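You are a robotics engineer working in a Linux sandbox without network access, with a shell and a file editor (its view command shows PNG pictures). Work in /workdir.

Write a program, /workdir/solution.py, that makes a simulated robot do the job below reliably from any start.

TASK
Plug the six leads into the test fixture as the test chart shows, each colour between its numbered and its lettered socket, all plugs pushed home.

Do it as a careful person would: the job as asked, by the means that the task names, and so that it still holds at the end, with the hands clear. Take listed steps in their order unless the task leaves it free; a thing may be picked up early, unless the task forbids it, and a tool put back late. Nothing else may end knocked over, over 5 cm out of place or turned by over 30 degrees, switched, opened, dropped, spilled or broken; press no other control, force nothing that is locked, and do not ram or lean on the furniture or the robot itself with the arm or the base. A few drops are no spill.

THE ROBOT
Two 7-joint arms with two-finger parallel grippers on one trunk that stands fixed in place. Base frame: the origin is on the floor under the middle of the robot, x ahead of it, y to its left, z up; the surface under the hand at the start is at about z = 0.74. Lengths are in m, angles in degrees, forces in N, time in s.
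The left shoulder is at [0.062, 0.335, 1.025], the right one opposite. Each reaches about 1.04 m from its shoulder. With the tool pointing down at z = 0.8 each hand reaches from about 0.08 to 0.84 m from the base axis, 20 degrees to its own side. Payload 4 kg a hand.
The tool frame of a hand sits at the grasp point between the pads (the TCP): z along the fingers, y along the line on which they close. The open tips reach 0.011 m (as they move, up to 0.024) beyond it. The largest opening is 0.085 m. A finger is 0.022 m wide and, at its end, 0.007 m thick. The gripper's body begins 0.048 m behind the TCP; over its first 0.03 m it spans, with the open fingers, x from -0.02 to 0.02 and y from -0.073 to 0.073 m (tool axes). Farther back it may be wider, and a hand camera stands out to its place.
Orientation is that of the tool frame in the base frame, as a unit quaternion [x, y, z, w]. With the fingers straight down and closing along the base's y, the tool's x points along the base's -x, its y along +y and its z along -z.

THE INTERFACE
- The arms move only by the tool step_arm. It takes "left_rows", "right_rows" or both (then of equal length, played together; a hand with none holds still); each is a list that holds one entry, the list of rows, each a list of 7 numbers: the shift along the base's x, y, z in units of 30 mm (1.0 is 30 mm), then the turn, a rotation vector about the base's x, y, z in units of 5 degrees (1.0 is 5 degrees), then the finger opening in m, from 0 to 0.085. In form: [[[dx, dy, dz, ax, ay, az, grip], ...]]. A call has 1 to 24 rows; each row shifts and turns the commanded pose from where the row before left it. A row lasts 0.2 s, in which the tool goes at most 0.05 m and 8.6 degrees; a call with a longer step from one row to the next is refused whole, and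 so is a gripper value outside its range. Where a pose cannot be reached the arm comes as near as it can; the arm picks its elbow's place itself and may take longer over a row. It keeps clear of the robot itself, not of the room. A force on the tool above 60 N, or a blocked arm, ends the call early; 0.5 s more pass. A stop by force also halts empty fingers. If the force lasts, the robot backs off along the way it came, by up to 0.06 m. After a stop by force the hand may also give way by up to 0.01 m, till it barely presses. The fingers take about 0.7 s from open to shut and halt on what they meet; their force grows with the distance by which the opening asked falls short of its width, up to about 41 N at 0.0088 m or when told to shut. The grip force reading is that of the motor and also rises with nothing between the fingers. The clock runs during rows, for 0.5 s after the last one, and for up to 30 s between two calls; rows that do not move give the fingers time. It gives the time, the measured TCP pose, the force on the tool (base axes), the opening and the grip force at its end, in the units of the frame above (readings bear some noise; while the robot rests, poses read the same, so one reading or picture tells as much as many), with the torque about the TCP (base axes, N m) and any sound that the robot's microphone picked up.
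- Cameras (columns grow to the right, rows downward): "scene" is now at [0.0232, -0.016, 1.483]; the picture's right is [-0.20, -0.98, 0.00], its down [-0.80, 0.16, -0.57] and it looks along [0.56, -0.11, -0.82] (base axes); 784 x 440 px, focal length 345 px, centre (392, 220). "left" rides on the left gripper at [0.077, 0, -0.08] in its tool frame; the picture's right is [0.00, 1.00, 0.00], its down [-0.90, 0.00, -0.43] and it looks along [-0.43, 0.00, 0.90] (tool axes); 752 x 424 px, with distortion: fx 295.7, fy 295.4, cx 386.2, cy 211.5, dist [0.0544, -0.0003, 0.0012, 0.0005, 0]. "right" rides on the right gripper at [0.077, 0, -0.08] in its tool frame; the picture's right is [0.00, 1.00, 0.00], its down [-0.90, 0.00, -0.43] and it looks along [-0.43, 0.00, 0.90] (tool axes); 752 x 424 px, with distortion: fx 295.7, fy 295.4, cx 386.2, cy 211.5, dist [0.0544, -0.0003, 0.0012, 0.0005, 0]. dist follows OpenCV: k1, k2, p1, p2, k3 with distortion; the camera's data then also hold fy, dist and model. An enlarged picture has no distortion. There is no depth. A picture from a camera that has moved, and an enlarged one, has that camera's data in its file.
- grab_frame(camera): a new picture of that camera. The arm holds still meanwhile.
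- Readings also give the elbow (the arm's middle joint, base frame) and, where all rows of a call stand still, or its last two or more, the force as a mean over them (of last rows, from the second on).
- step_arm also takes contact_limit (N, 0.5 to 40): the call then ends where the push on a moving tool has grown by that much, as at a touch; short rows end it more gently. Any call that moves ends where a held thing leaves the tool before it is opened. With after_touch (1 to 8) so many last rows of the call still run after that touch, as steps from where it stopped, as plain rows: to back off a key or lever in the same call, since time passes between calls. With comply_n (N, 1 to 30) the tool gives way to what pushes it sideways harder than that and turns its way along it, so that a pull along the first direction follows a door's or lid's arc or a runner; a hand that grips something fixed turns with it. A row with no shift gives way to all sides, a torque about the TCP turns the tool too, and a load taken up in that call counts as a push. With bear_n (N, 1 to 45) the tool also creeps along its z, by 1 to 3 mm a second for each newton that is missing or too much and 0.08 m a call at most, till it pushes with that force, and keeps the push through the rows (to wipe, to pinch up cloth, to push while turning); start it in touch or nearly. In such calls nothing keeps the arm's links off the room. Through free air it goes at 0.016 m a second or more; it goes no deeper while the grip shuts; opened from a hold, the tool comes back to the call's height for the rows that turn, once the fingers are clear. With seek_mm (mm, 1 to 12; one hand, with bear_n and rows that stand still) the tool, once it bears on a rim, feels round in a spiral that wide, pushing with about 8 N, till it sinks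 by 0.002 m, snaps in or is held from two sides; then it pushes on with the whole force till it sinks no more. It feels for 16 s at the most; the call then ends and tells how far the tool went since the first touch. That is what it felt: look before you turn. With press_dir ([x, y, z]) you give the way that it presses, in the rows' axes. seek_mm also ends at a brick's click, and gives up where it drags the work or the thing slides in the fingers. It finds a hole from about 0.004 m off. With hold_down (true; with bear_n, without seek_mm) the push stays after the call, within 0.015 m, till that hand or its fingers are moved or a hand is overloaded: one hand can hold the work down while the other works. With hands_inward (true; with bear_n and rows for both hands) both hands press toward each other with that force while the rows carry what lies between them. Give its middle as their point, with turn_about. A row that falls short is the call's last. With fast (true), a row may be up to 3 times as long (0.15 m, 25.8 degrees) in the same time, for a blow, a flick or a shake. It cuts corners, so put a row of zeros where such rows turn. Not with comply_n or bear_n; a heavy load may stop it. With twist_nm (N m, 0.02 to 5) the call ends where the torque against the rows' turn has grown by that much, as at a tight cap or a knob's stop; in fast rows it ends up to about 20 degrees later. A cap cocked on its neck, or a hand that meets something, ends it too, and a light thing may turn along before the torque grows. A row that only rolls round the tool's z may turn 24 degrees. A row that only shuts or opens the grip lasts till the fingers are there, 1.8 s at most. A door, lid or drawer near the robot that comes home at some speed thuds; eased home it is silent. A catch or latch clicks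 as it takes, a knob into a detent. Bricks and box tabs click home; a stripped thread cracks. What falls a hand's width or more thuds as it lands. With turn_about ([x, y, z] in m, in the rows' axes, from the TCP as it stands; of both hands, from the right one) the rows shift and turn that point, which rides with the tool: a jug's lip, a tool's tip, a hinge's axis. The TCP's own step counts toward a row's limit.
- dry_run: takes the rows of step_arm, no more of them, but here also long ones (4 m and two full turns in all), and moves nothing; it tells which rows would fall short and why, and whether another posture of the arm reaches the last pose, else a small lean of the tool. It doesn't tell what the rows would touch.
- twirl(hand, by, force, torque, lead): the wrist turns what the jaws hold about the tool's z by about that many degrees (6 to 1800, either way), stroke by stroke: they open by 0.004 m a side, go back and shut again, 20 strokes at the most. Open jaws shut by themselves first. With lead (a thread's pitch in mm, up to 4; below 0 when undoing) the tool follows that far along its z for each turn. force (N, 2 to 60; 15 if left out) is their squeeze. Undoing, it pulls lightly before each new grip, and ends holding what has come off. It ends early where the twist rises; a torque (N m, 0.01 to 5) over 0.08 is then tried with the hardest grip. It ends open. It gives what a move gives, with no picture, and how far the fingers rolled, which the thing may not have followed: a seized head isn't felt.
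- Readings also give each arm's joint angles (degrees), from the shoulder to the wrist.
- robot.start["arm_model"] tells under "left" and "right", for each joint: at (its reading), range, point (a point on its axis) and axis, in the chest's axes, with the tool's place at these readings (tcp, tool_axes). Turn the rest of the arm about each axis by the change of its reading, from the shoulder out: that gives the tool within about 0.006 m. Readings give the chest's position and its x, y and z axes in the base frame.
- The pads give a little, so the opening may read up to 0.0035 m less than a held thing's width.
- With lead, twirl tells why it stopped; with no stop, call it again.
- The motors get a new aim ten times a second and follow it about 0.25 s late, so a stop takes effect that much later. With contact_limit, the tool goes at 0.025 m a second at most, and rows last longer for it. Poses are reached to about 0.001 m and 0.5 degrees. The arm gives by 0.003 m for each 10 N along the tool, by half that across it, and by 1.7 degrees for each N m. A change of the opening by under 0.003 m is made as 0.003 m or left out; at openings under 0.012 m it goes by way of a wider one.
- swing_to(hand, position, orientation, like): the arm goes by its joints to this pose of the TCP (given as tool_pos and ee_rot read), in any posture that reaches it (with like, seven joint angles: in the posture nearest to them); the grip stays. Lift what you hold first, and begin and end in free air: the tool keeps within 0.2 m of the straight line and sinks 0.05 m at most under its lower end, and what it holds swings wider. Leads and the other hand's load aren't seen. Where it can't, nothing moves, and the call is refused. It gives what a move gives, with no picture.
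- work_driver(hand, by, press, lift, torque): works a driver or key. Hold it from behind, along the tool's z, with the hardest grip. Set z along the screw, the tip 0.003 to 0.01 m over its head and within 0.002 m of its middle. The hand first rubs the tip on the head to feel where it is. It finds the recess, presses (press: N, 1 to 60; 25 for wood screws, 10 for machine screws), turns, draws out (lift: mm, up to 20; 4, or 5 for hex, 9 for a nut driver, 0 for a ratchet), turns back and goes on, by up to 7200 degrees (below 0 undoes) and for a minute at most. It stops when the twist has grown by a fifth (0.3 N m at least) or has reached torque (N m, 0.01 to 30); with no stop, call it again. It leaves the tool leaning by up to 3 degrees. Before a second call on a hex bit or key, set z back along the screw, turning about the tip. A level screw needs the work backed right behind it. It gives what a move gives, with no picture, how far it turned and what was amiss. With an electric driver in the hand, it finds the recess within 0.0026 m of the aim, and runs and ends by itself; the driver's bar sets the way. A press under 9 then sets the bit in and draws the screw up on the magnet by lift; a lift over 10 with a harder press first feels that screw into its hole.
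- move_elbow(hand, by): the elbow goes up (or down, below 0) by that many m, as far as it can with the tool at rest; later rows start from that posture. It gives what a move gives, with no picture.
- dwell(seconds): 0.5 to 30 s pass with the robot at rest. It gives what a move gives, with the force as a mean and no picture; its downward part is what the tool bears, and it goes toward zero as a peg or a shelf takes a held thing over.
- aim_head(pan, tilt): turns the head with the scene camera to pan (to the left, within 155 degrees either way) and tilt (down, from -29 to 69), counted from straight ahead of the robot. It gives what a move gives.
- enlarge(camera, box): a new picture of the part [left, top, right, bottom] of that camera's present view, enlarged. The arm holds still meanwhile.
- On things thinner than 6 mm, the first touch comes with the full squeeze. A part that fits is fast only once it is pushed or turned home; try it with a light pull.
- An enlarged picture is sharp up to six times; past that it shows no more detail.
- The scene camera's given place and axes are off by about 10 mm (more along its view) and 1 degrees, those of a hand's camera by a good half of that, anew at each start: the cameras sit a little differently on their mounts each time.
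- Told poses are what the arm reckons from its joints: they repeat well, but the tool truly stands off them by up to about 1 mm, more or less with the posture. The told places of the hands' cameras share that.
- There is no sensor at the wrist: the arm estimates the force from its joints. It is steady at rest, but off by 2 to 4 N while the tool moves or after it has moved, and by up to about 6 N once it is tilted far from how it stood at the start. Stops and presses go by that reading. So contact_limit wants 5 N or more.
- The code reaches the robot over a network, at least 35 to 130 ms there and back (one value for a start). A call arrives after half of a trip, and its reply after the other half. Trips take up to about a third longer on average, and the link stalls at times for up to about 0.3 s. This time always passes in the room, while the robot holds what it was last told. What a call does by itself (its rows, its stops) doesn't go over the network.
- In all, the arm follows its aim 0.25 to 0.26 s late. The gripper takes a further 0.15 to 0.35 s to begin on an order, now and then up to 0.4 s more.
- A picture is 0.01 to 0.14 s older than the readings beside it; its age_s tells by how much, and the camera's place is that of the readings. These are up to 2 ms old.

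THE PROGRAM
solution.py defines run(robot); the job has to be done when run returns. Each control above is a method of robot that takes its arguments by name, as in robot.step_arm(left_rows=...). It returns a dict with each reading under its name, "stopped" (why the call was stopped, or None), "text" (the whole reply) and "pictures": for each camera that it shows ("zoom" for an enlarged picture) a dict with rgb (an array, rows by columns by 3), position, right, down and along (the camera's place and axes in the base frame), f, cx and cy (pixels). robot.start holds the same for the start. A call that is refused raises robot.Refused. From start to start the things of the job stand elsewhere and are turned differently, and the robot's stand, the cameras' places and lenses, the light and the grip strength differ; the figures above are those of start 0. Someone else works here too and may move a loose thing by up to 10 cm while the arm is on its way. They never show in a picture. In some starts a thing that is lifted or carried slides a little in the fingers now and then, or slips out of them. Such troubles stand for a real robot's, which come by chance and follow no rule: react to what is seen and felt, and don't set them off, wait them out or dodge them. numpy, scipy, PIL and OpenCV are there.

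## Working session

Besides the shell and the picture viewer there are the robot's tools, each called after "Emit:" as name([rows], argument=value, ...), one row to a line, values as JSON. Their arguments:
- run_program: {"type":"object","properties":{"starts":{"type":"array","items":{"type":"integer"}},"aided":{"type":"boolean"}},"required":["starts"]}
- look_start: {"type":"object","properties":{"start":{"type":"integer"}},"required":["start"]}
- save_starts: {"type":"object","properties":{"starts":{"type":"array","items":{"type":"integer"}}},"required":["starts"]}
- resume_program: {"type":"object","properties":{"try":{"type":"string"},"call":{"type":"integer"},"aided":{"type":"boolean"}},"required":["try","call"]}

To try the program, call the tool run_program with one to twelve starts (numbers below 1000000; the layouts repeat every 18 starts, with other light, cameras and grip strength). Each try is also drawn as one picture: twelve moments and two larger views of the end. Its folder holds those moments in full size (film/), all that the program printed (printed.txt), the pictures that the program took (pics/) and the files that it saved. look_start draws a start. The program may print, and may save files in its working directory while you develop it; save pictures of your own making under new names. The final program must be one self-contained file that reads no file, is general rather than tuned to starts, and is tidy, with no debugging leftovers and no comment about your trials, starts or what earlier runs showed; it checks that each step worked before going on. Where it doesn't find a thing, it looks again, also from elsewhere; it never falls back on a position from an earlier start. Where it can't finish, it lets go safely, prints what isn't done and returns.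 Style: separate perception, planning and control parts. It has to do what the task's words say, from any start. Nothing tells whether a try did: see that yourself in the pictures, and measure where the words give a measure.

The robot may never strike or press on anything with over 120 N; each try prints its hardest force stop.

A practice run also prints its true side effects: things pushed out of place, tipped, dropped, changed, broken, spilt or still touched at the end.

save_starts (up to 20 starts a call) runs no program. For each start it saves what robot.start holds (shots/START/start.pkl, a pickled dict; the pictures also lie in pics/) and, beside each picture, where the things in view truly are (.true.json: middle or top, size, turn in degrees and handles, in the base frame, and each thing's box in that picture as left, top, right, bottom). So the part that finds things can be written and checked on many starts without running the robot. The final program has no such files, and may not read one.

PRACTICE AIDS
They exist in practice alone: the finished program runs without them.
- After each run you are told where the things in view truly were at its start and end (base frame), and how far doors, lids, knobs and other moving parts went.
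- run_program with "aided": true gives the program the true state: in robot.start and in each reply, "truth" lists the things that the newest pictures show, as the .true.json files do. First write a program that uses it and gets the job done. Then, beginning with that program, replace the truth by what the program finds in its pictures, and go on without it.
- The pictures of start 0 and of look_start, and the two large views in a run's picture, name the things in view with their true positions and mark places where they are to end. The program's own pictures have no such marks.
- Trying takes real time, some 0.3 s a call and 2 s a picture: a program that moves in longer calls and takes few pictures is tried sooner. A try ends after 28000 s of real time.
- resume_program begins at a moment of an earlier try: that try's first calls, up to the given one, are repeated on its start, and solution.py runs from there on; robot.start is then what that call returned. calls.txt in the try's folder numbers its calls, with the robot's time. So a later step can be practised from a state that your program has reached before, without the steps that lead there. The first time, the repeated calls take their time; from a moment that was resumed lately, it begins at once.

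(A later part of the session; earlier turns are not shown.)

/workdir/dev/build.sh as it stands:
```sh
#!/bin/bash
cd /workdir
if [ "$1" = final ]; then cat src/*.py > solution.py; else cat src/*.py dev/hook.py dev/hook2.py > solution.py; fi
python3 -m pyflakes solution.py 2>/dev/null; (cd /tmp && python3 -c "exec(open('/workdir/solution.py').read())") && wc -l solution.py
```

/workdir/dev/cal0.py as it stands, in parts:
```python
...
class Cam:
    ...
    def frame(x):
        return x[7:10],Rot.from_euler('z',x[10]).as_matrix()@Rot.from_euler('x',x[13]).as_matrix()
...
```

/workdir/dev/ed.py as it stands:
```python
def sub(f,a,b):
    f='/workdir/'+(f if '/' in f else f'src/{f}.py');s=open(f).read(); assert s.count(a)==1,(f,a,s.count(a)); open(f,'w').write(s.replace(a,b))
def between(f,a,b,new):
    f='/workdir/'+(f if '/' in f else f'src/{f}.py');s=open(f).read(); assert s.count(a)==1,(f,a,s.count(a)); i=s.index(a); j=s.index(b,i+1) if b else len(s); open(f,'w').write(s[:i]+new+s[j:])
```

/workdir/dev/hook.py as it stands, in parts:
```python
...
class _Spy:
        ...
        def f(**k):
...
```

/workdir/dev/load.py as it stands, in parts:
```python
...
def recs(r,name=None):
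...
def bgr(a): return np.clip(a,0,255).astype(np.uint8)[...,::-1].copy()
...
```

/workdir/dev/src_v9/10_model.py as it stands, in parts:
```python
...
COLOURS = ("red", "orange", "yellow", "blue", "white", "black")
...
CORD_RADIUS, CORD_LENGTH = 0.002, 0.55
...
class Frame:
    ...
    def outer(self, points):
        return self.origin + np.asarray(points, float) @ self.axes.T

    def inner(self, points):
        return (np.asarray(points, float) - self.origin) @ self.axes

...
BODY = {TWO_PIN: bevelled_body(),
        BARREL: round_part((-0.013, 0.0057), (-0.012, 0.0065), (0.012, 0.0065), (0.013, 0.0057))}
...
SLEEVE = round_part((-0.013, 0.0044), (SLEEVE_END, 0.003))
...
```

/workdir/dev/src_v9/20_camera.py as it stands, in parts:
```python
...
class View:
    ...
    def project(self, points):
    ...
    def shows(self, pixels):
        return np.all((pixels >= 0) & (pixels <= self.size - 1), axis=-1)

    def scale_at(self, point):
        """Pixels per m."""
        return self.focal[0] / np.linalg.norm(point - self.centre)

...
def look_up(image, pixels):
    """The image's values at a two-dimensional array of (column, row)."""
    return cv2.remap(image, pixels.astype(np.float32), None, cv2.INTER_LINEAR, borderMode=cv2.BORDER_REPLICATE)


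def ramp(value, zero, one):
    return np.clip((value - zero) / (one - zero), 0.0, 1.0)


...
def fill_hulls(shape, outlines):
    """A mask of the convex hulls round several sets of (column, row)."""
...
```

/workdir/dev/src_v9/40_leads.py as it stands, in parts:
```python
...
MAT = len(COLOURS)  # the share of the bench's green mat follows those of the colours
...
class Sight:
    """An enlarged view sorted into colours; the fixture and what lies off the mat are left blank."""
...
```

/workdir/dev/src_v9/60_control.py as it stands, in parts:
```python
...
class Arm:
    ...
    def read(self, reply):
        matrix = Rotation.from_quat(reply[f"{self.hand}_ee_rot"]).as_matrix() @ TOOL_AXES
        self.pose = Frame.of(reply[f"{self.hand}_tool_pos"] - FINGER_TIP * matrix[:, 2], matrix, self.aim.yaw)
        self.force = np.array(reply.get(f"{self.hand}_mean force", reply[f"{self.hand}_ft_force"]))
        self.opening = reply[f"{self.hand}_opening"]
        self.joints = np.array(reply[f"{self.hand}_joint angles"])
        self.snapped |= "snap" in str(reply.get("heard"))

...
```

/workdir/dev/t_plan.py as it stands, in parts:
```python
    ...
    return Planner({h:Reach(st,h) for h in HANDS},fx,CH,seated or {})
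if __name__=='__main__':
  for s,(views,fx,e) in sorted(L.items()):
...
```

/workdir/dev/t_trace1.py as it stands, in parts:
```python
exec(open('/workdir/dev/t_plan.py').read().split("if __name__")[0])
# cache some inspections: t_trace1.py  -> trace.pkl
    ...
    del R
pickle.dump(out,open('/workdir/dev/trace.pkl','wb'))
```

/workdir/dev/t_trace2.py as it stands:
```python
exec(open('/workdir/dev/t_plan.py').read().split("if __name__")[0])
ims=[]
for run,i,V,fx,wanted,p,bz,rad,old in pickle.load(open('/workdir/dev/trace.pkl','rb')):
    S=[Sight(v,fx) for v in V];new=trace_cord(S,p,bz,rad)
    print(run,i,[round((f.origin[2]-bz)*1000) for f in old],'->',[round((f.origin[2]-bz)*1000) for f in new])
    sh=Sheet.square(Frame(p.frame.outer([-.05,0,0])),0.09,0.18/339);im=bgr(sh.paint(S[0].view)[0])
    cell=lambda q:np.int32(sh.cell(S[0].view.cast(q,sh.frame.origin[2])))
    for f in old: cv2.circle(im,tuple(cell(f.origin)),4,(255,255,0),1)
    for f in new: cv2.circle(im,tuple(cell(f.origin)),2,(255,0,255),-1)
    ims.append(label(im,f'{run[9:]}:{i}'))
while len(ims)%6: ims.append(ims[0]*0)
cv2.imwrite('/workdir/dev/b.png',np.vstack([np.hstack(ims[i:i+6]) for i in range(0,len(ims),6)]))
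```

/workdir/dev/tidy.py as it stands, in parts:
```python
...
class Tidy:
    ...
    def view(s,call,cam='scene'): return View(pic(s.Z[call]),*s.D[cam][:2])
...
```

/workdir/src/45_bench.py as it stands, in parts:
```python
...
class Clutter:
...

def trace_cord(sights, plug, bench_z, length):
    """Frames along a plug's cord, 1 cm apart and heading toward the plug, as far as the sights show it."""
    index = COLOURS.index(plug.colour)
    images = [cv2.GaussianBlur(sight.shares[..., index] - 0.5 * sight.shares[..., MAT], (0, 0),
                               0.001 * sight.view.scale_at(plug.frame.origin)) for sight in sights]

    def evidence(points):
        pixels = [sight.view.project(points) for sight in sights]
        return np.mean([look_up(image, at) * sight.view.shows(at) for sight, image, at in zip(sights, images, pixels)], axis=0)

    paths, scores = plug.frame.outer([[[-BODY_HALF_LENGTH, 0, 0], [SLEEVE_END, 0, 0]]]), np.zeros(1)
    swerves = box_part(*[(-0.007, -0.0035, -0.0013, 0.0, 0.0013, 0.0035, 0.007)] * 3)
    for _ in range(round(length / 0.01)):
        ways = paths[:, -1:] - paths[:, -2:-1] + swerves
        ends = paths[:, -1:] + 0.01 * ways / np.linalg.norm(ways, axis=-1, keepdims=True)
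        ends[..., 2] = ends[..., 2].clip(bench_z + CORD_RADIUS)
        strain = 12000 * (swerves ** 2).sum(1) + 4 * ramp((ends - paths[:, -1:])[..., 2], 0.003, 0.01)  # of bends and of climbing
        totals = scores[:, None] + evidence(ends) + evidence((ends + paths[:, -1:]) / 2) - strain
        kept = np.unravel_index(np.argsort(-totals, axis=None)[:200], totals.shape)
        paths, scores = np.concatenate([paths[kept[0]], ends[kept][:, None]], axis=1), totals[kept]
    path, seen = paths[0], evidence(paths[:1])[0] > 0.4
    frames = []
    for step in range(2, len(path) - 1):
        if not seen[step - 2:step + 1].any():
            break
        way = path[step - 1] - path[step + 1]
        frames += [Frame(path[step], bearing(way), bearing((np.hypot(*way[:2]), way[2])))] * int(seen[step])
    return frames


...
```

View /workdir/dev/b.png

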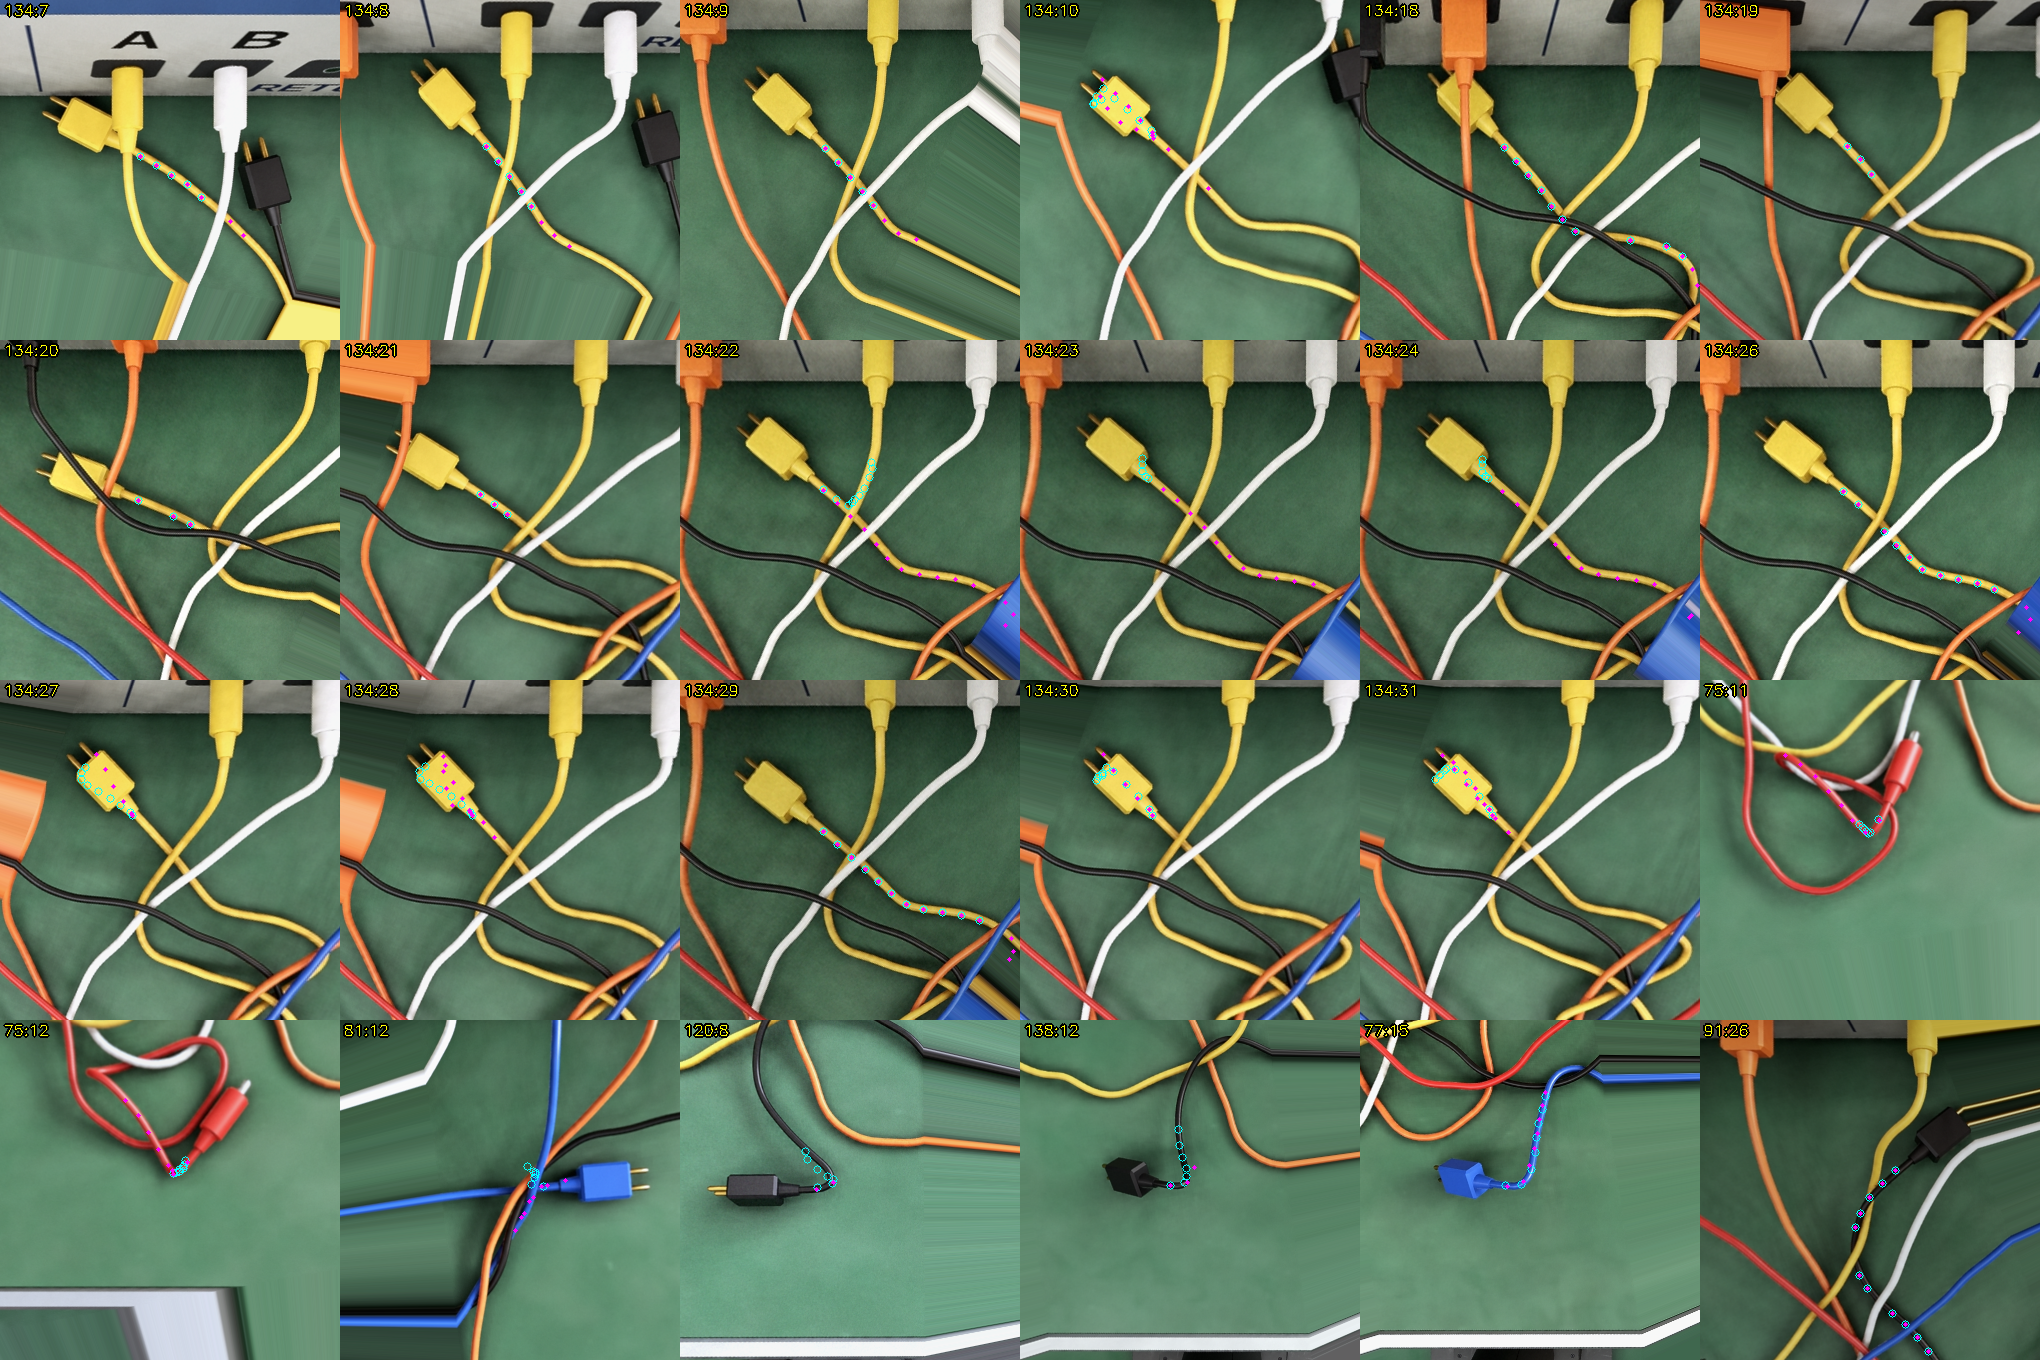

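```bash
cd /workdir/dev; python3 - <<'E'
exec(open('/workdir/dev/ed.py').read())
between('45_bench','def trace_cord(','    def evidence(points):','''def trace_cord(sights, plug, bench_z, length):
    """Frames along a plug's cord, 1 cm apart and heading toward the plug, as far as the sights show it."""
    images = []
    for sight in sights:
        body = fill_hulls(sight.blank.shape, [sight.view.project(plug.frame.outer(BODY[plug.kind]))])
        cord = sight.shares[..., COLOURS.index(plug.colour)] * (body == 0) - 0.5 * sight.shares[..., MAT]
        images.append(cv2.GaussianBlur(cord, (0, 0), 0.001 * sight.view.scale_at(plug.frame.origin)))

''')
sub('45_bench',"""        ends = paths[:, -1:] + 0.01 * ways / np.linalg.norm(ways, axis=-1, keepdims=True)
        ends[..., 2] = ends[..., 2].clip(bench_z + CORD_RADIUS)
        strain = 12000 * (swerves ** 2).sum(1) + 4 * ramp((ends - paths[:, -1:])[..., 2], 0.003, 0.01)  # of bends and of climbing
""","""        ways[..., 2] = ways[..., 2].clip(bench_z + CORD_RADIUS - paths[:, -1:, 2])
        ends = paths[:, -1:] + 0.01 * ways / np.linalg.norm(ways, axis=-1, keepdims=True)
        strain = 12000 * (swerves ** 2).sum(1) + 0.8 * ramp(ways[..., 2], 0.003, 0.01)  # of bending and of climbing
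""")
E
sed -n 19,55p ../src/45_bench.py; ./build.sh; python3 t_trace2.py
```

```text
def trace_cord(sights, plug, bench_z, length):
    """Frames along a plug's cord, 1 cm apart and heading toward the plug, as far as the sights show it."""
    images = []
    for sight in sights:
        body = fill_hulls(sight.blank.shape, [sight.view.project(plug.frame.outer(BODY[plug.kind]))])
        cord = sight.shares[..., COLOURS.index(plug.colour)] * (body == 0) - 0.5 * sight.shares[..., MAT]
        images.append(cv2.GaussianBlur(cord, (0, 0), 0.001 * sight.view.scale_at(plug.frame.origin)))

    def evidence(points):
        pixels = [sight.view.project(points) for sight in sights]
        return np.mean([look_up(image, at) * sight.view.shows(at) for sight, image, at in zip(sights, images, pixels)], axis=0)

    paths, scores = plug.frame.outer([[[-BODY_HALF_LENGTH, 0, 0], [SLEEVE_END, 0, 0]]]), np.zeros(1)
    swerves = box_part(*[(-0.007, -0.0035, -0.0013, 0.0, 0.0013, 0.0035, 0.007)] * 3)
    for _ in range(round(length / 0.01)):
        ways = paths[:, -1:] - paths[:, -2:-1] + swerves
        ways[..., 2] = ways[..., 2].clip(bench_z + CORD_RADIUS - paths[:, -1:, 2])
        ends = paths[:, -1:] + 0.01 * ways / np.linalg.norm(ways, axis=-1, keepdims=True)
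        strain = 12000 * (swerves ** 2).sum(1) + 0.8 * ramp(ways[..., 2], 0.003, 0.01)  # of bending and of climbing
        totals = scores[:, None] + evidence(ends) + evidence((ends + paths[:, -1:]) / 2) - strain
        kept = np.unravel_index(np.argsort(-totals, axis=None)[:200], totals.shape)
        paths, scores = np.concatenate([paths[kept[0]], ends[kept][:, None]], axis=1), totals[kept]
    path, seen = paths[0], evidence(paths[:1])[0] > 0.4
    frames = []
    for step in range(2, len(path) - 1):
        if not seen[step - 2:step + 1].any():
            break
        way = path[step - 1] - path[step + 1]
        frames += [Frame(path[step], bearing(way), bearing((np.hypot(*way[:2]), way[2])))] * int(seen[step])
    return frames


def find_clutter(sights, plug, bench_z, radius):
    """Whatever lies near a plug, as far as the sights agree on it."""
    sheet = Sheet.square(Frame(np.r_[plug.frame.origin[:2], bench_z]), radius, 0.001)
    points, cord = sheet.points(), trace_cord(sights, plug, bench_z, radius)
    beliefs = []  # of each pixel: 0 for the mat, 1 for a thing, between them where it can't be told
2340 solution.py
033_start134 7 [6, 6, 5, 4, 4] -> [6, 6, 5, 4, 4, 5, 5]
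033_start134 8 [5, 5, 5, 5, 5] -> [5, 5, 5, 5, 5, 5, 4, 4]
033_start134 9 [5, 4, 3, 2, 3] -> [5, 4, 3, 2, 3, 3, 3, 3]
033_start134 10 [2, 2, 7, 13, 18, 25, 33, 42, 52, 62] -> [8, 8, 6, 5, 4, 4, 3, 3, 3, 3, 2]
033_start134 18 [8, 9, 9, 7, 4, 2, 2, 2, 2, 2] -> [6, 8, 8, 7, 4, 2, 2, 2, 2, 2, 2]
033_start134 19 [8, 8, 6] -> [8, 7, 6]
033_start134 20 [6, 4, 2] -> [6, 4, 2]
033_start134 21 [5, 2, 2] -> [5, 2, 2, 2]
033_start134 22 [8, 10, 16, 25, 35, 44, 54, 63, 73, 83] -> [5, 5, 6, 6, 5, 4, 6, 7, 8, 8, 8, 7, -1, 3]
033_start134 23 [16, 25, 35, 45, 55] -> [8, 9, 10, 9, 8, 7, 5, 6, 7, 9, 9]
033_start134 24 [16, 25, 35, 45, 55] -> [6, 5, 2, 2, 2, 2, 2, 2]
033_start134 26 [5, 4, 2, 2, 3, 5, 7, 8, 8, 8] -> [5, 4, 2, 2, 3, 4, 6, 7, 8, 6, 6, 8, 10]
033_start134 27 [2, 2, 9, 17, 24, 32, 42, 52, 62] -> [5, 4]
033_start134 28 [2, 2, 10, 17, 24, 32, 41, 51, 61] -> [5, 4]
033_start134 29 [6, 5, 4, 2, 2, 3, 5, 6, 7, 7, 7] -> [6, 5, 4, 3, 3, 4, 6, 7, 8, 8, 9, 5, 0, 3]
033_start134 30 [2, 2, 7, 11, 16, 23, 32, 41, 51, 61] -> [-3, 6, 15]
033_start134 31 [2, 2, 7, 12, 16, 24, 32, 41, 51, 61] -> [-3, 6, 14]
025_start75 11 [13, 17, 27, 37, 47, 57, 67] -> [12, 14, 10, 11, 12, 15, 18, 17]
025_start75 12 [8, 11, 20, 30, 40, 50, 60, 70] -> [8, 9, 1, 4, 7, 10, 13, 16]
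025_start81 12 [10, 17, 27, 37, 47, 57, 66] -> [8, 8, 7, 5, 6, 4, 5]
033_start120 8 [9, 14, 24, 34, 43, 52, 62] -> [11, 15, 25, 34, 39, 32]
033_start138 12 [33, 37, 46, 55, 63, 72, 79] -> [33, 34, 37]
025_start77 15 [31, 35, 35, 31, 26, 21, 17, 12] -> [31, 34, 32, 29, 25, 19, 15, 10]
027_start91 26 [16, 18, 20, 18, 13, 3, 2, 2, 2, 2, 2, 2] -> [16, 18, 20, 18, 13, 3, 2, 2, 2, 2, 2, 2, 2]
```

View /workdir/dev/b.png

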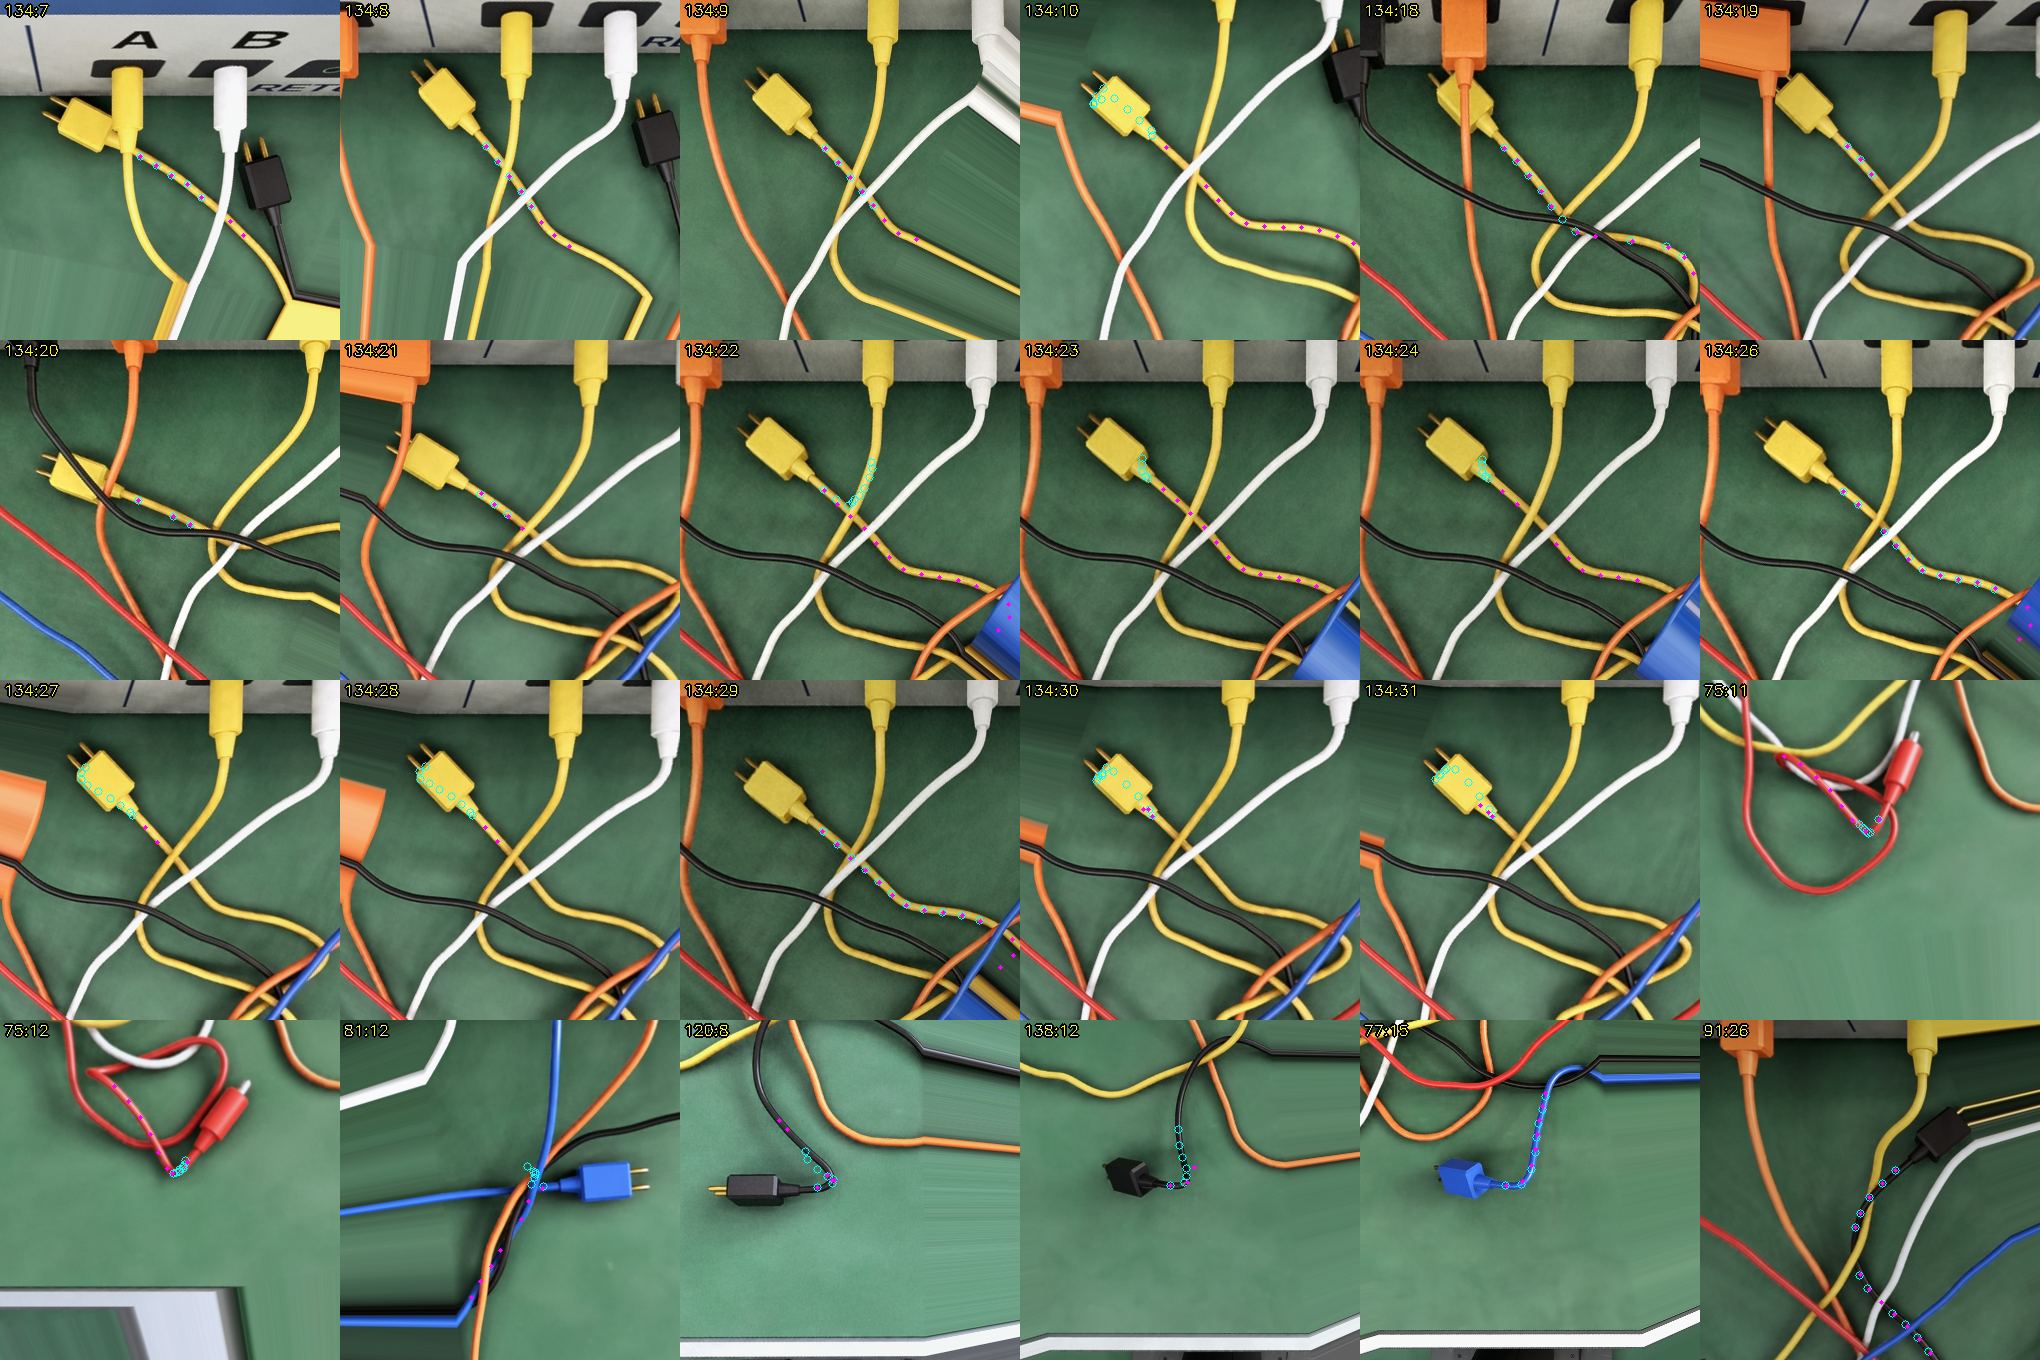

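```bash
cd /workdir/dev; python3 - <<'E'
exec(open('/workdir/dev/ed.py').read())
sub('45_bench',"[sight.view.project(plug.frame.outer(BODY[plug.kind]))])","[sight.view.project(plug.frame.outer(part)) for part in (BODY[plug.kind], SLEEVE)])")
sub('45_bench',"""        ways[..., 2] = ways[..., 2].clip(bench_z + CORD_RADIUS - paths[:, -1:, 2])
        ends = paths[:, -1:] + 0.01 * ways / np.linalg.norm(ways, axis=-1, keepdims=True)
        strain = 12000 * (swerves ** 2).sum(1) + 0.8 * ramp(ways[..., 2], 0.003, 0.01)  # of bending and of climbing
""","""        ends = paths[:, -1:] + 0.01 * ways / np.linalg.norm(ways, axis=-1, keepdims=True)
        ends[..., 2] = ends[..., 2].clip(bench_z + CORD_RADIUS)
        strain = 12000 * (swerves ** 2).sum(1) + 0.8 * ramp(np.abs(ways[..., 2]), 0.003, 0.01)  # of bends and of steep slopes
""")
sub('45_bench',"path, seen = paths[0], evidence(paths[:1])[0] > 0.4","path, seen = paths[0], np.r_[True, True, evidence(paths[:1, 2:])[0] > 0.4]")
E
./build.sh; python3 t_trace2.py
```

```text
2340 solution.py
033_start134 7 [6, 6, 5, 4, 4] -> [6, 6, 5, 4, 4, 5, 5]
033_start134 8 [5, 5, 5, 5, 5] -> [5, 5, 5, 5, 5, 5, 4, 4]
033_start134 9 [5, 4, 3, 2, 3] -> [5, 4, 3, 2, 3, 3, 3, 3]
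033_start134 10 [2, 2, 7, 13, 18, 25, 33, 42, 52, 62] -> [8, 8, 6, 4, 3, 2, 3, 3, 4, 3, 2]
033_start134 18 [8, 9, 9, 7, 4, 2, 2, 2, 2, 2] -> [6, 8, 8, 6, 3, 2, 2, 2, 2, 2, 2, 2]
033_start134 19 [8, 8, 6] -> [8, 7, 6]
033_start134 20 [6, 4, 2] -> [6, 4, 2]
033_start134 21 [5, 2, 2] -> [5, 2, 2, 2]
033_start134 22 [8, 10, 16, 25, 35, 44, 54, 63, 73, 83] -> [6, 6, 6, 5, 4, 4, 5, 7, 8, 8, 7, 4, 2, 2]
033_start134 23 [16, 25, 35, 45, 55] -> [8, 9, 10, 9, 8, 7, 4, 2, 2, 2]
033_start134 24 [16, 25, 35, 45, 55] -> [6, 5, 2, 2, 2, 2, 2, 2]
033_start134 26 [5, 4, 2, 2, 3, 5, 7, 8, 8, 8] -> [5, 4, 2, 2, 3, 5, 6, 6, 7, 7, 6, 9, 12]
033_start134 27 [2, 2, 9, 17, 24, 32, 42, 52, 62] -> [5, 4]
033_start134 28 [2, 2, 10, 17, 24, 32, 41, 51, 61] -> [5, 4]
033_start134 29 [6, 5, 4, 2, 2, 3, 5, 6, 7, 7, 7] -> [6, 5, 3, 2, 3, 4, 5, 6, 6, 7, 8, 5, 2, 2]
033_start134 30 [2, 2, 7, 11, 16, 23, 32, 41, 51, 61] -> [5]
033_start134 31 [2, 2, 7, 12, 16, 24, 32, 41, 51, 61] -> [5]
025_start75 11 [13, 17, 27, 37, 47, 57, 67] -> [12, 14, 10, 11, 13, 16, 17, 18]
025_start75 12 [8, 11, 20, 30, 40, 50, 60, 70] -> [5, 3, 2, 5, 9, 12, 15, 17]
025_start81 12 [10, 17, 27, 37, 47, 57, 66] -> [6, 6, 6, 6, 6, 5, 6]
033_start120 8 [9, 14, 24, 34, 43, 52, 62] -> [11, 15, 25, 34, 53, 63, 73]
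033_start138 12 [33, 37, 46, 55, 63, 72, 79] -> [32, 34, 36]
025_start77 15 [31, 35, 35, 31, 26, 21, 17, 12] -> [31, 34, 32, 29, 25, 20, 15, 11]
027_start91 26 [16, 18, 20, 18, 13, 3, 2, 2, 2, 2, 2, 2] -> [15, 17, 19, 17, 13, 9, 6, 4, 2, 2, 2, 2, 2]
```

```bash
cd /workdir/dev; cat > t_trace3.py <<'E'
exec(open('/workdir/dev/t_plan.py').read().split("if __name__")[0])
rows=[]
for run,i,V,fx,wanted,p,bz,rad,old in pickle.load(open('/workdir/dev/trace.pkl','rb')):
    if (run[9:],i) not in (('134',30),): continue
    S=[Sight(v,fx) for v in V]
    a=[];b=[]
    for s in S:
        im=bgr(s.view.picture['rgb']/255.).copy() if False else s.view.picture['rgb'][...,::-1].copy()
        a.append(im);m=np.uint8(255*np.dstack([s.shares[...,COLOURS.index('white')],s.shares[...,COLOURS.index('yellow')],s.shares[...,COLOURS.index('orange')]]));b.append(m)
    rows+= [np.hstack([cv2.resize(x,(600,600*x.shape[0]//x.shape[1]))[:450] if 600*x.shape[0]//x.shape[1]>=450 else cv2.copyMakeBorder(cv2.resize(x,(600,600*x.shape[0]//x.shape[1])),0,450-600*x.shape[0]//x.shape[1],0,0,0) for x in r]) for r in (a,b)]
cv2.imwrite('/workdir/dev/b.png',np.vstack(rows))
E
python3 t_trace3.py; sed -n 1,75p ../src/40_leads.py
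```

```text
# ======================================================================================
# Perception: the leads
# ======================================================================================

MAT = len(COLOURS)  # the share of the bench's green mat follows those of the colours
LYING_DOUBT = np.array([0.003, 0.003, 0.003, 5.0, 4.0, 3.0])
HELD_DOUBT = np.array([0.002, 0.001, 0.002, 0.5, 4.0, 0.01])


def colour_shares(rgb):
    """How surely each pixel has each lead's colour, and how surely it is the mat."""
    vivid = vivid_shares(rgb)
    plain = 1 - vivid.sum(-1).clip(0, 1)
    red, green, blue = np.moveaxis(cv2.GaussianBlur(rgb, (0, 0), 0.7), -1, 0)
    excess, light = green - 0.6 * red - 0.4 * blue, rgb.mean(-1)
    greenness = excess / (green + 5)
    surely_mat = (plain > 0.9) & (greenness > 0.06) & (light > 20)
    light = light / local_level(light, surely_mat, 75)
    mat = (ramp(greenness / local_level(greenness, surely_mat, 50), 0.38, 0.62) * ramp(blue / (green + 5), 1.05, 1.0)
           * ramp((excess + 2) / (ndimage.maximum_filter(excess * surely_mat, 5) + 2), 0.35, 0.6)
           * ramp(excess / local_level(excess, surely_mat, 30), 0.24, 0.36))  # black sides mirror the mat, but dimly
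    bright = ramp(light, 0.95, 1.25)
    return np.float32(np.dstack([vivid, plain[..., None] * np.dstack([(1 - mat) * bright, (1 - mat) * (1 - bright), mat])]))


def local_level(value, mask, percentile):
    """A percentile of the masked values round each pixel."""
    size = tuple(np.array(value.shape[::-1]) // 16 + 1)
    weight, total = (cv2.resize(np.float32(a), size, interpolation=cv2.INTER_AREA) for a in (mask, value * mask))
    if weight.max() <= 0.5:
        return np.full_like(value, max(value.mean(), 0.25))
    nearest = ndimage.distance_transform_edt(weight <= 0.5, return_distances=False, return_indices=True)
    level = ndimage.percentile_filter((total / np.maximum(weight, 0.5))[tuple(nearest)], percentile, 11)
    return cv2.resize(level, value.shape[::-1])


class Sight:
    """An enlarged view sorted into colours; the fixture and what lies off the mat are left blank."""

    def __init__(self, view, fixture, mat_edge=-np.inf):
        self.view = view
        self.shares = colour_shares(view.rgb)
        bench = bench_frame(fixture)
        x, y, _ = np.moveaxis(bench.inner(view.ground(bench.origin[2])), -1, 0)
        beyond = np.maximum(x - np.where(np.abs(y) < FIXTURE_HALF_WIDTH + 0.02, -0.003, 0.03), mat_edge - x)
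        self.blank = beyond > 0
        self.shares[beyond > 0.01] = 0
        self.shares[self.blank, COLOURS.index("white"):] = 0

    def share(self, colour):
        """How well each pixel suits a plug of this colour; glare turns black to white."""
        return self.shares[..., COLOURS.index(colour)] + 0.6 * (colour == "black") * self.shares[..., COLOURS.index("white")]

    def at(self, points):
        pixels = self.view.project(points)
        return look_up(self.shares, pixels) * self.view.shows(pixels)[..., None]


def plug_parts(kind):
    return [BODY[kind], SLEEVE, CORD_STUB]


def silhouette(plug, shape, to_cells, slack):
    """Weights for the inside of a plug's coloured parts and for a band round them; `slack` is 1 mm in cells."""
    def draw(parts):
        return fill_hulls(shape, [to_cells(plug.frame.outer(part)) for part in parts])

    whole = draw(plug_parts(plug.kind))
    band = grow(whole, 4 * slack) > grow(whole | draw(PINS[plug.kind]), slack)
    return np.float32(1 - grow(1 - whole, slack)), 1.5 * np.float32(band)


def spot_plugs(sight, sheet, colour):
```

View /workdir/dev/b.png

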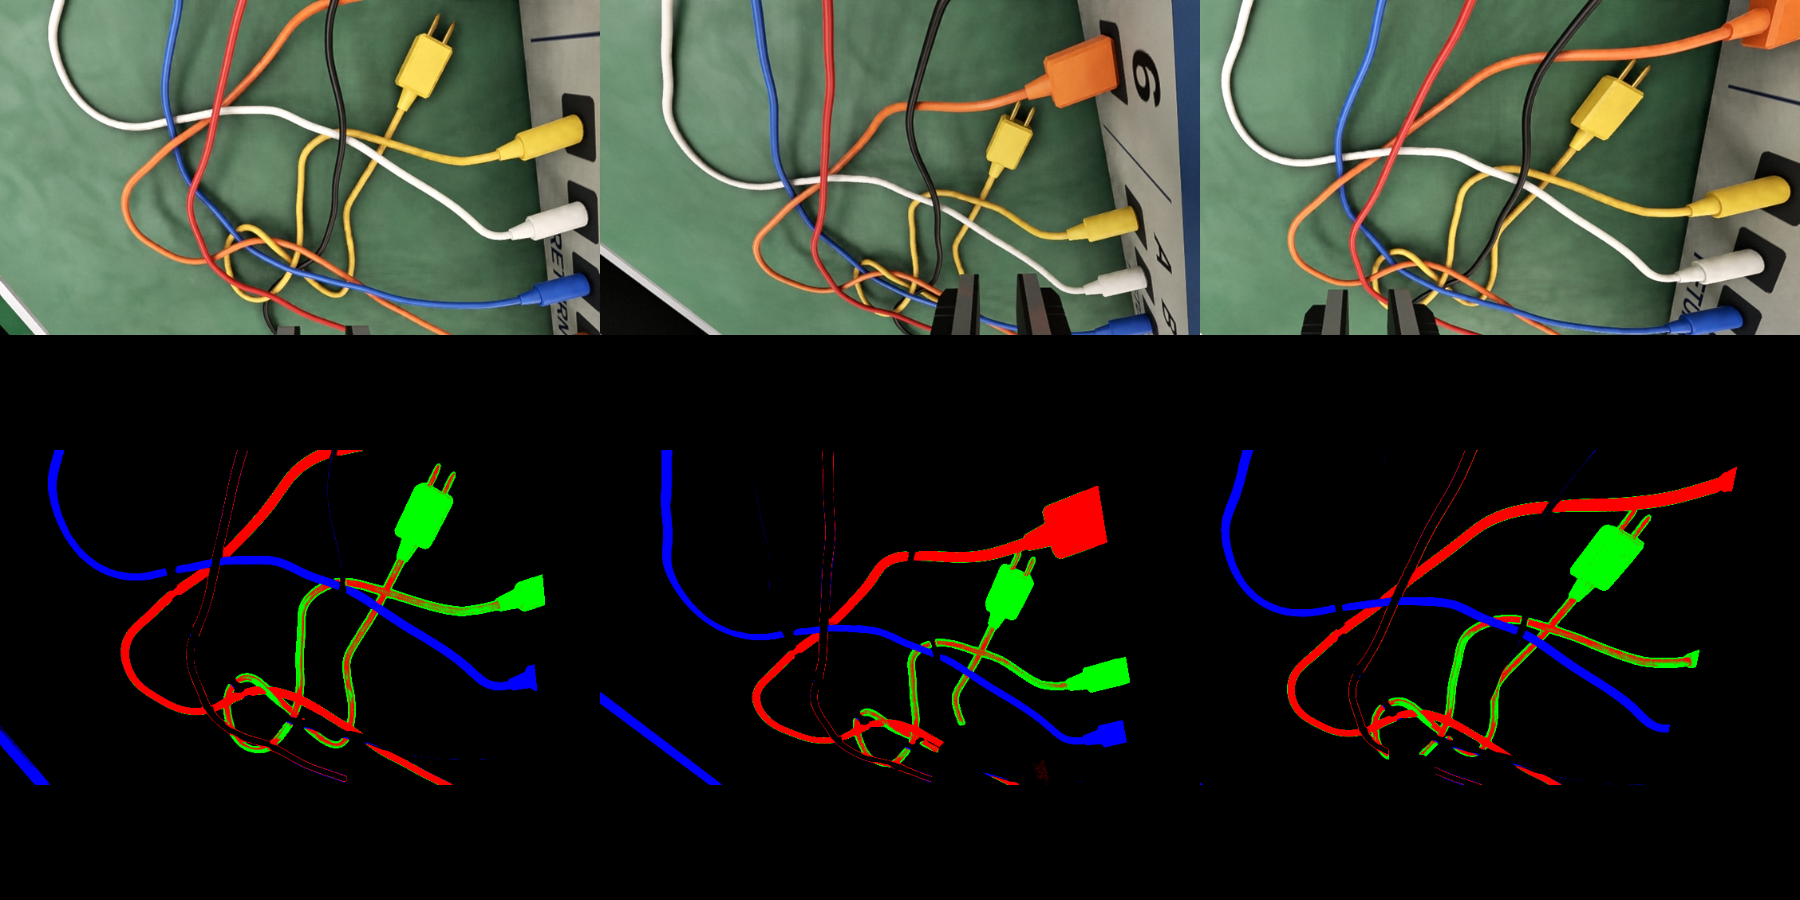

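```bash
cd /workdir
grep -n "HUES" src/*.py | head -20; grep -n -A22 "^def vivid_shares" src/*.py; grep -n -B1 -A16 "^def colour_balance" src/*.py; grep -n -A32 "^class View" src/20_camera.py; cat dev/t_hue.py | head -30
```

```text
src/30_chart.py:6:HUES = {"red": (-25, 12), "orange": (12, 38), "yellow": (38, 72), "blue": (200, 250)}
src/30_chart.py:15:                     for low, high in HUES.values()], -1)
src/40_leads.py:287:    return any((sight.share(colour) * body).sum() > 0.17 * body.sum() for colour in HUES if colour != plug.colour)
src/45_bench.py:69:        beside = foreign(COLOURS if plug.colour in HUES else HUES) > grow(draw([plug.frame], PINS[plug.kind]), 3) | body
src/45_bench.py:71:        covers.append(body & foreign(HUES))
src/30_chart.py:9:def vivid_shares(rgb):
src/30_chart.py-10-    """How surely each pixel is red, orange, yellow and blue."""
src/30_chart.py-11-    hue, saturation, value = cv2.split(cv2.cvtColor(rgb, cv2.COLOR_RGB2HSV))
src/30_chart.py-12-    hue -= 8 * ramp(value, 130, 230) * ramp(hue, 12, 38)  # overexposed orange tends to yellow
src/30_chart.py-13-    vivid = ramp(saturation, 0.22, 0.36) * ramp(saturation * value, 14, 26)
src/30_chart.py-14-    return np.stack([vivid * ramp(np.abs(wrap(hue - (low + high) / 2)) - (high - low) / 2, 2, -2)
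src/30_chart.py-15-                     for low, high in HUES.values()], -1)
src/30_chart.py-16-
src/30_chart.py-17-
src/30_chart.py-18-def chart_bars(rgb):
src/30_chart.py-19-    """The left and right ends of the chart's coloured bars, as pixels."""
src/30_chart.py-20-    paper = ndimage.maximum_filter(rgb.min(-1), (21, 1)) > 0.6 * np.percentile(rgb.min(-1), 90)
src/30_chart.py-21-    bars = []
src/30_chart.py-22-    for share in np.moveaxis(vivid_shares(rgb), -1, 0):
src/30_chart.py-23-        count, labels = cv2.connectedComponents(cv2.morphologyEx((share > 0.5).astype(np.uint8), cv2.MORPH_OPEN,
src/30_chart.py-24-                                                                 np.ones((2, 9))))
src/30_chart.py-25-        found = []
src/30_chart.py-26-        for label in range(1, count):
src/30_chart.py-27-            pixels = np.argwhere(labels == label)[:, ::-1]
src/30_chart.py-28-            spreads, ways = np.linalg.eigh(np.cov(pixels.T))
src/30_chart.py-29-            half = np.sqrt(3 * spreads[1]) * ways[:, 1] * np.sign(ways[0, 1])
src/30_chart.py-30-            if half[0] > 40 and spreads[1] > 100 * spreads[0] and paper[labels == label].mean() > 0.9:
src/30_chart.py-31-                found.append((half[0], [pixels.mean(0) - half, pixels.mean(0) + half]))
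src/20_camera.py-196-
src/20_camera.py:197:def colour_balance(view, fixture):
src/20_camera.py-198-    """Gains for red, green and blue that give the fixture's face its own warm grey."""
src/20_camera.py-199-    sheet = Sheet(replace(fixture, pitch=90.0), (0.02, 0.05), (-0.02, 0.02), 0.001)
src/20_camera.py-200-    panel = np.median(sheet.paint(view)[0].reshape(-1, 3), axis=0) / PANEL_TINT
src/20_camera.py-201-    return panel.mean() / panel
src/20_camera.py-202-
6:class View:
7-    """A picture with its camera, corrected for how the camera really sits on its mount."""
8-
9-    def __init__(self, picture, mount=np.zeros(6), balance=np.ones(3)):
10-        told = Rotation.from_matrix(np.array([picture[k] for k in ("right", "down", "along")]).T)
11-        self.picture, self.balance = picture, balance
12-        self.centre = picture["position"] + told.apply(mount[:3])
13-        self.axes = (told * Rotation.from_rotvec(mount[3:])).as_matrix()
14-        self.focal = np.array([picture["f"], picture.get("fy", picture["f"])])
15-        self.middle = np.array([picture["cx"], picture["cy"]]) - 0.5
16-        self.size = np.array(picture["rgb"].shape[1::-1])
17-
18-    @property
19-    def rgb(self):
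20-        return np.float32(np.minimum(self.picture["rgb"] * self.balance, 255 * self.balance.min()))
21-
22-    def project(self, points):
23-        local = (np.asarray(points, float) - self.centre) @ self.axes
24-        x, y = (local[..., i] / np.maximum(local[..., 2], 1e-3) for i in (0, 1))
25-        if "dist" in self.picture:
26-            k1, k2, p1, p2, k3 = self.picture["dist"]
27-            r2 = np.minimum(x * x + y * y, 4.0)
28-            gain = 1 + r2 * (k1 + r2 * (k2 + r2 * k3))
29-            x, y = (x * gain + 2 * p1 * x * y + p2 * (r2 + 2 * x * x),
30-                    y * gain + 2 * p2 * x * y + p1 * (r2 + 2 * y * y))
31-        return np.stack([x, y], -1) * self.focal + self.middle
32-
33-    def shows(self, pixels):
34-        return np.all((pixels >= 0) & (pixels <= self.size - 1), axis=-1)
35-
36-    def scale_at(self, point):
37-        """Pixels per m."""
38-        return self.focal[0] / np.linalg.norm(point - self.centre)
from load import *
for r in [4,11,13,16,3,14]:
    for n,c,(fx,views,name,t),T in recs(f'007_start{r}','close'):
        col,kind,_=name.split()
        if col not in('orange','yellow'):continue
        o=[]
        for v in views:
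            v.balance=v.balance*PANEL_TINT/PANEL_TINT.mean()
            ins,_=silhouette(Plug(col,kind,Frame(np.array(t['centre'])-[.0015,0,0],t['yaw']+90)),v.size[::-1],v.project,7)
            h=cv2.cvtColor(v.rgb,cv2.COLOR_RGB2HSV)[ins>0];raw=v.picture['rgb'][ins>0]
            o.append(f"{np.percentile(h[:,0],[5,50,95]).round()} s{np.median(h[:,1]):.2f} {np.median(raw,0).astype(int)}")
        print(r,col,v.balance.round(2),*o)
```

```bash
cd /workdir/dev; cat > t_hue2.py <<'E'
exec(open('/workdir/dev/t_plan.py').read().split("if __name__")[0])
out=[]
for pre in sys.argv[1:]:
  for d in sorted(glob.glob(f'/workdir/runs/{pre}*')):
    run=d.split('/')[-1]
    for r in recs(run,'find_clutter'):
        (S,p,bz,*rad),_,cl=r[2]
        if p.colour not in('orange','yellow'): continue
        pts=np.array([f.origin for f in cl.cord if f.origin[2]-bz<.012 and p.frame.inner(f.origin)[0]<-.03][:5]+[p.frame.outer([-.033,0,0])])
        for s in S:
            v=s.view;rgb=v.rgb;px=v.project(pts);ok=v.shows(px)
            if not ok.any(): continue
            out.append((run,r[1],p.colour,round(v.scale_at(pts[0])/1000,1),[np.median(look_up(cv2.GaussianBlur(rgb,(0,0),sg) if sg else rgb,px[ok][None])[0],0) for sg in (0,1.5,3)],
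                        look_up(cv2.GaussianBlur(rgb,(0,0),3),v.project(p.frame.outer([[0,0,.006]]))[None])[0,0]))
pickle.dump(out,open('/workdir/dev/hue.pkl','wb'))
E
time python3 t_hue2.py 033 027 025; cat > t_hue3.py <<'E'
import pickle,cv2,numpy as np
out=pickle.load(open('/workdir/dev/hue.pkl','rb'))
ims=[]
for k in range(4):
    im=np.full((560,600,3),255,np.uint8)
    for run,c,col,sc,cs,body in out:
        h,s,v=cv2.cvtColor(np.float32([[(cs+[body])[k]]]),cv2.COLOR_RGB2HSV)[0,0]
        cv2.circle(im,(int((h-10)*10),int(540-2*v)),2,(0,0,255) if col=='orange' else (0,160,0),-1)
    for v in range(0,256,2):
        cv2.circle(im,(int((38+8*np.clip((v-130)/100,0,1)-10)*10),540-2*v),0,(0,0,0),-1)
    for h in range(10,70,10): cv2.putText(im,str(h),((h-10)*10,555),0,.4,(0,0,0))
    cv2.putText(im,['cord','cord 1.5','cord 3','body'][k],(10,500),0,.7,(0,0,0));im[:,-1]=0
    ims.append(im)
cv2.imwrite('/workdir/dev/b.png',np.hstack(ims)[:, :])
E
python3 t_hue3.py
```

```text
real	0m16.505s
user	0m15.298s
sys	0m0.386s
```

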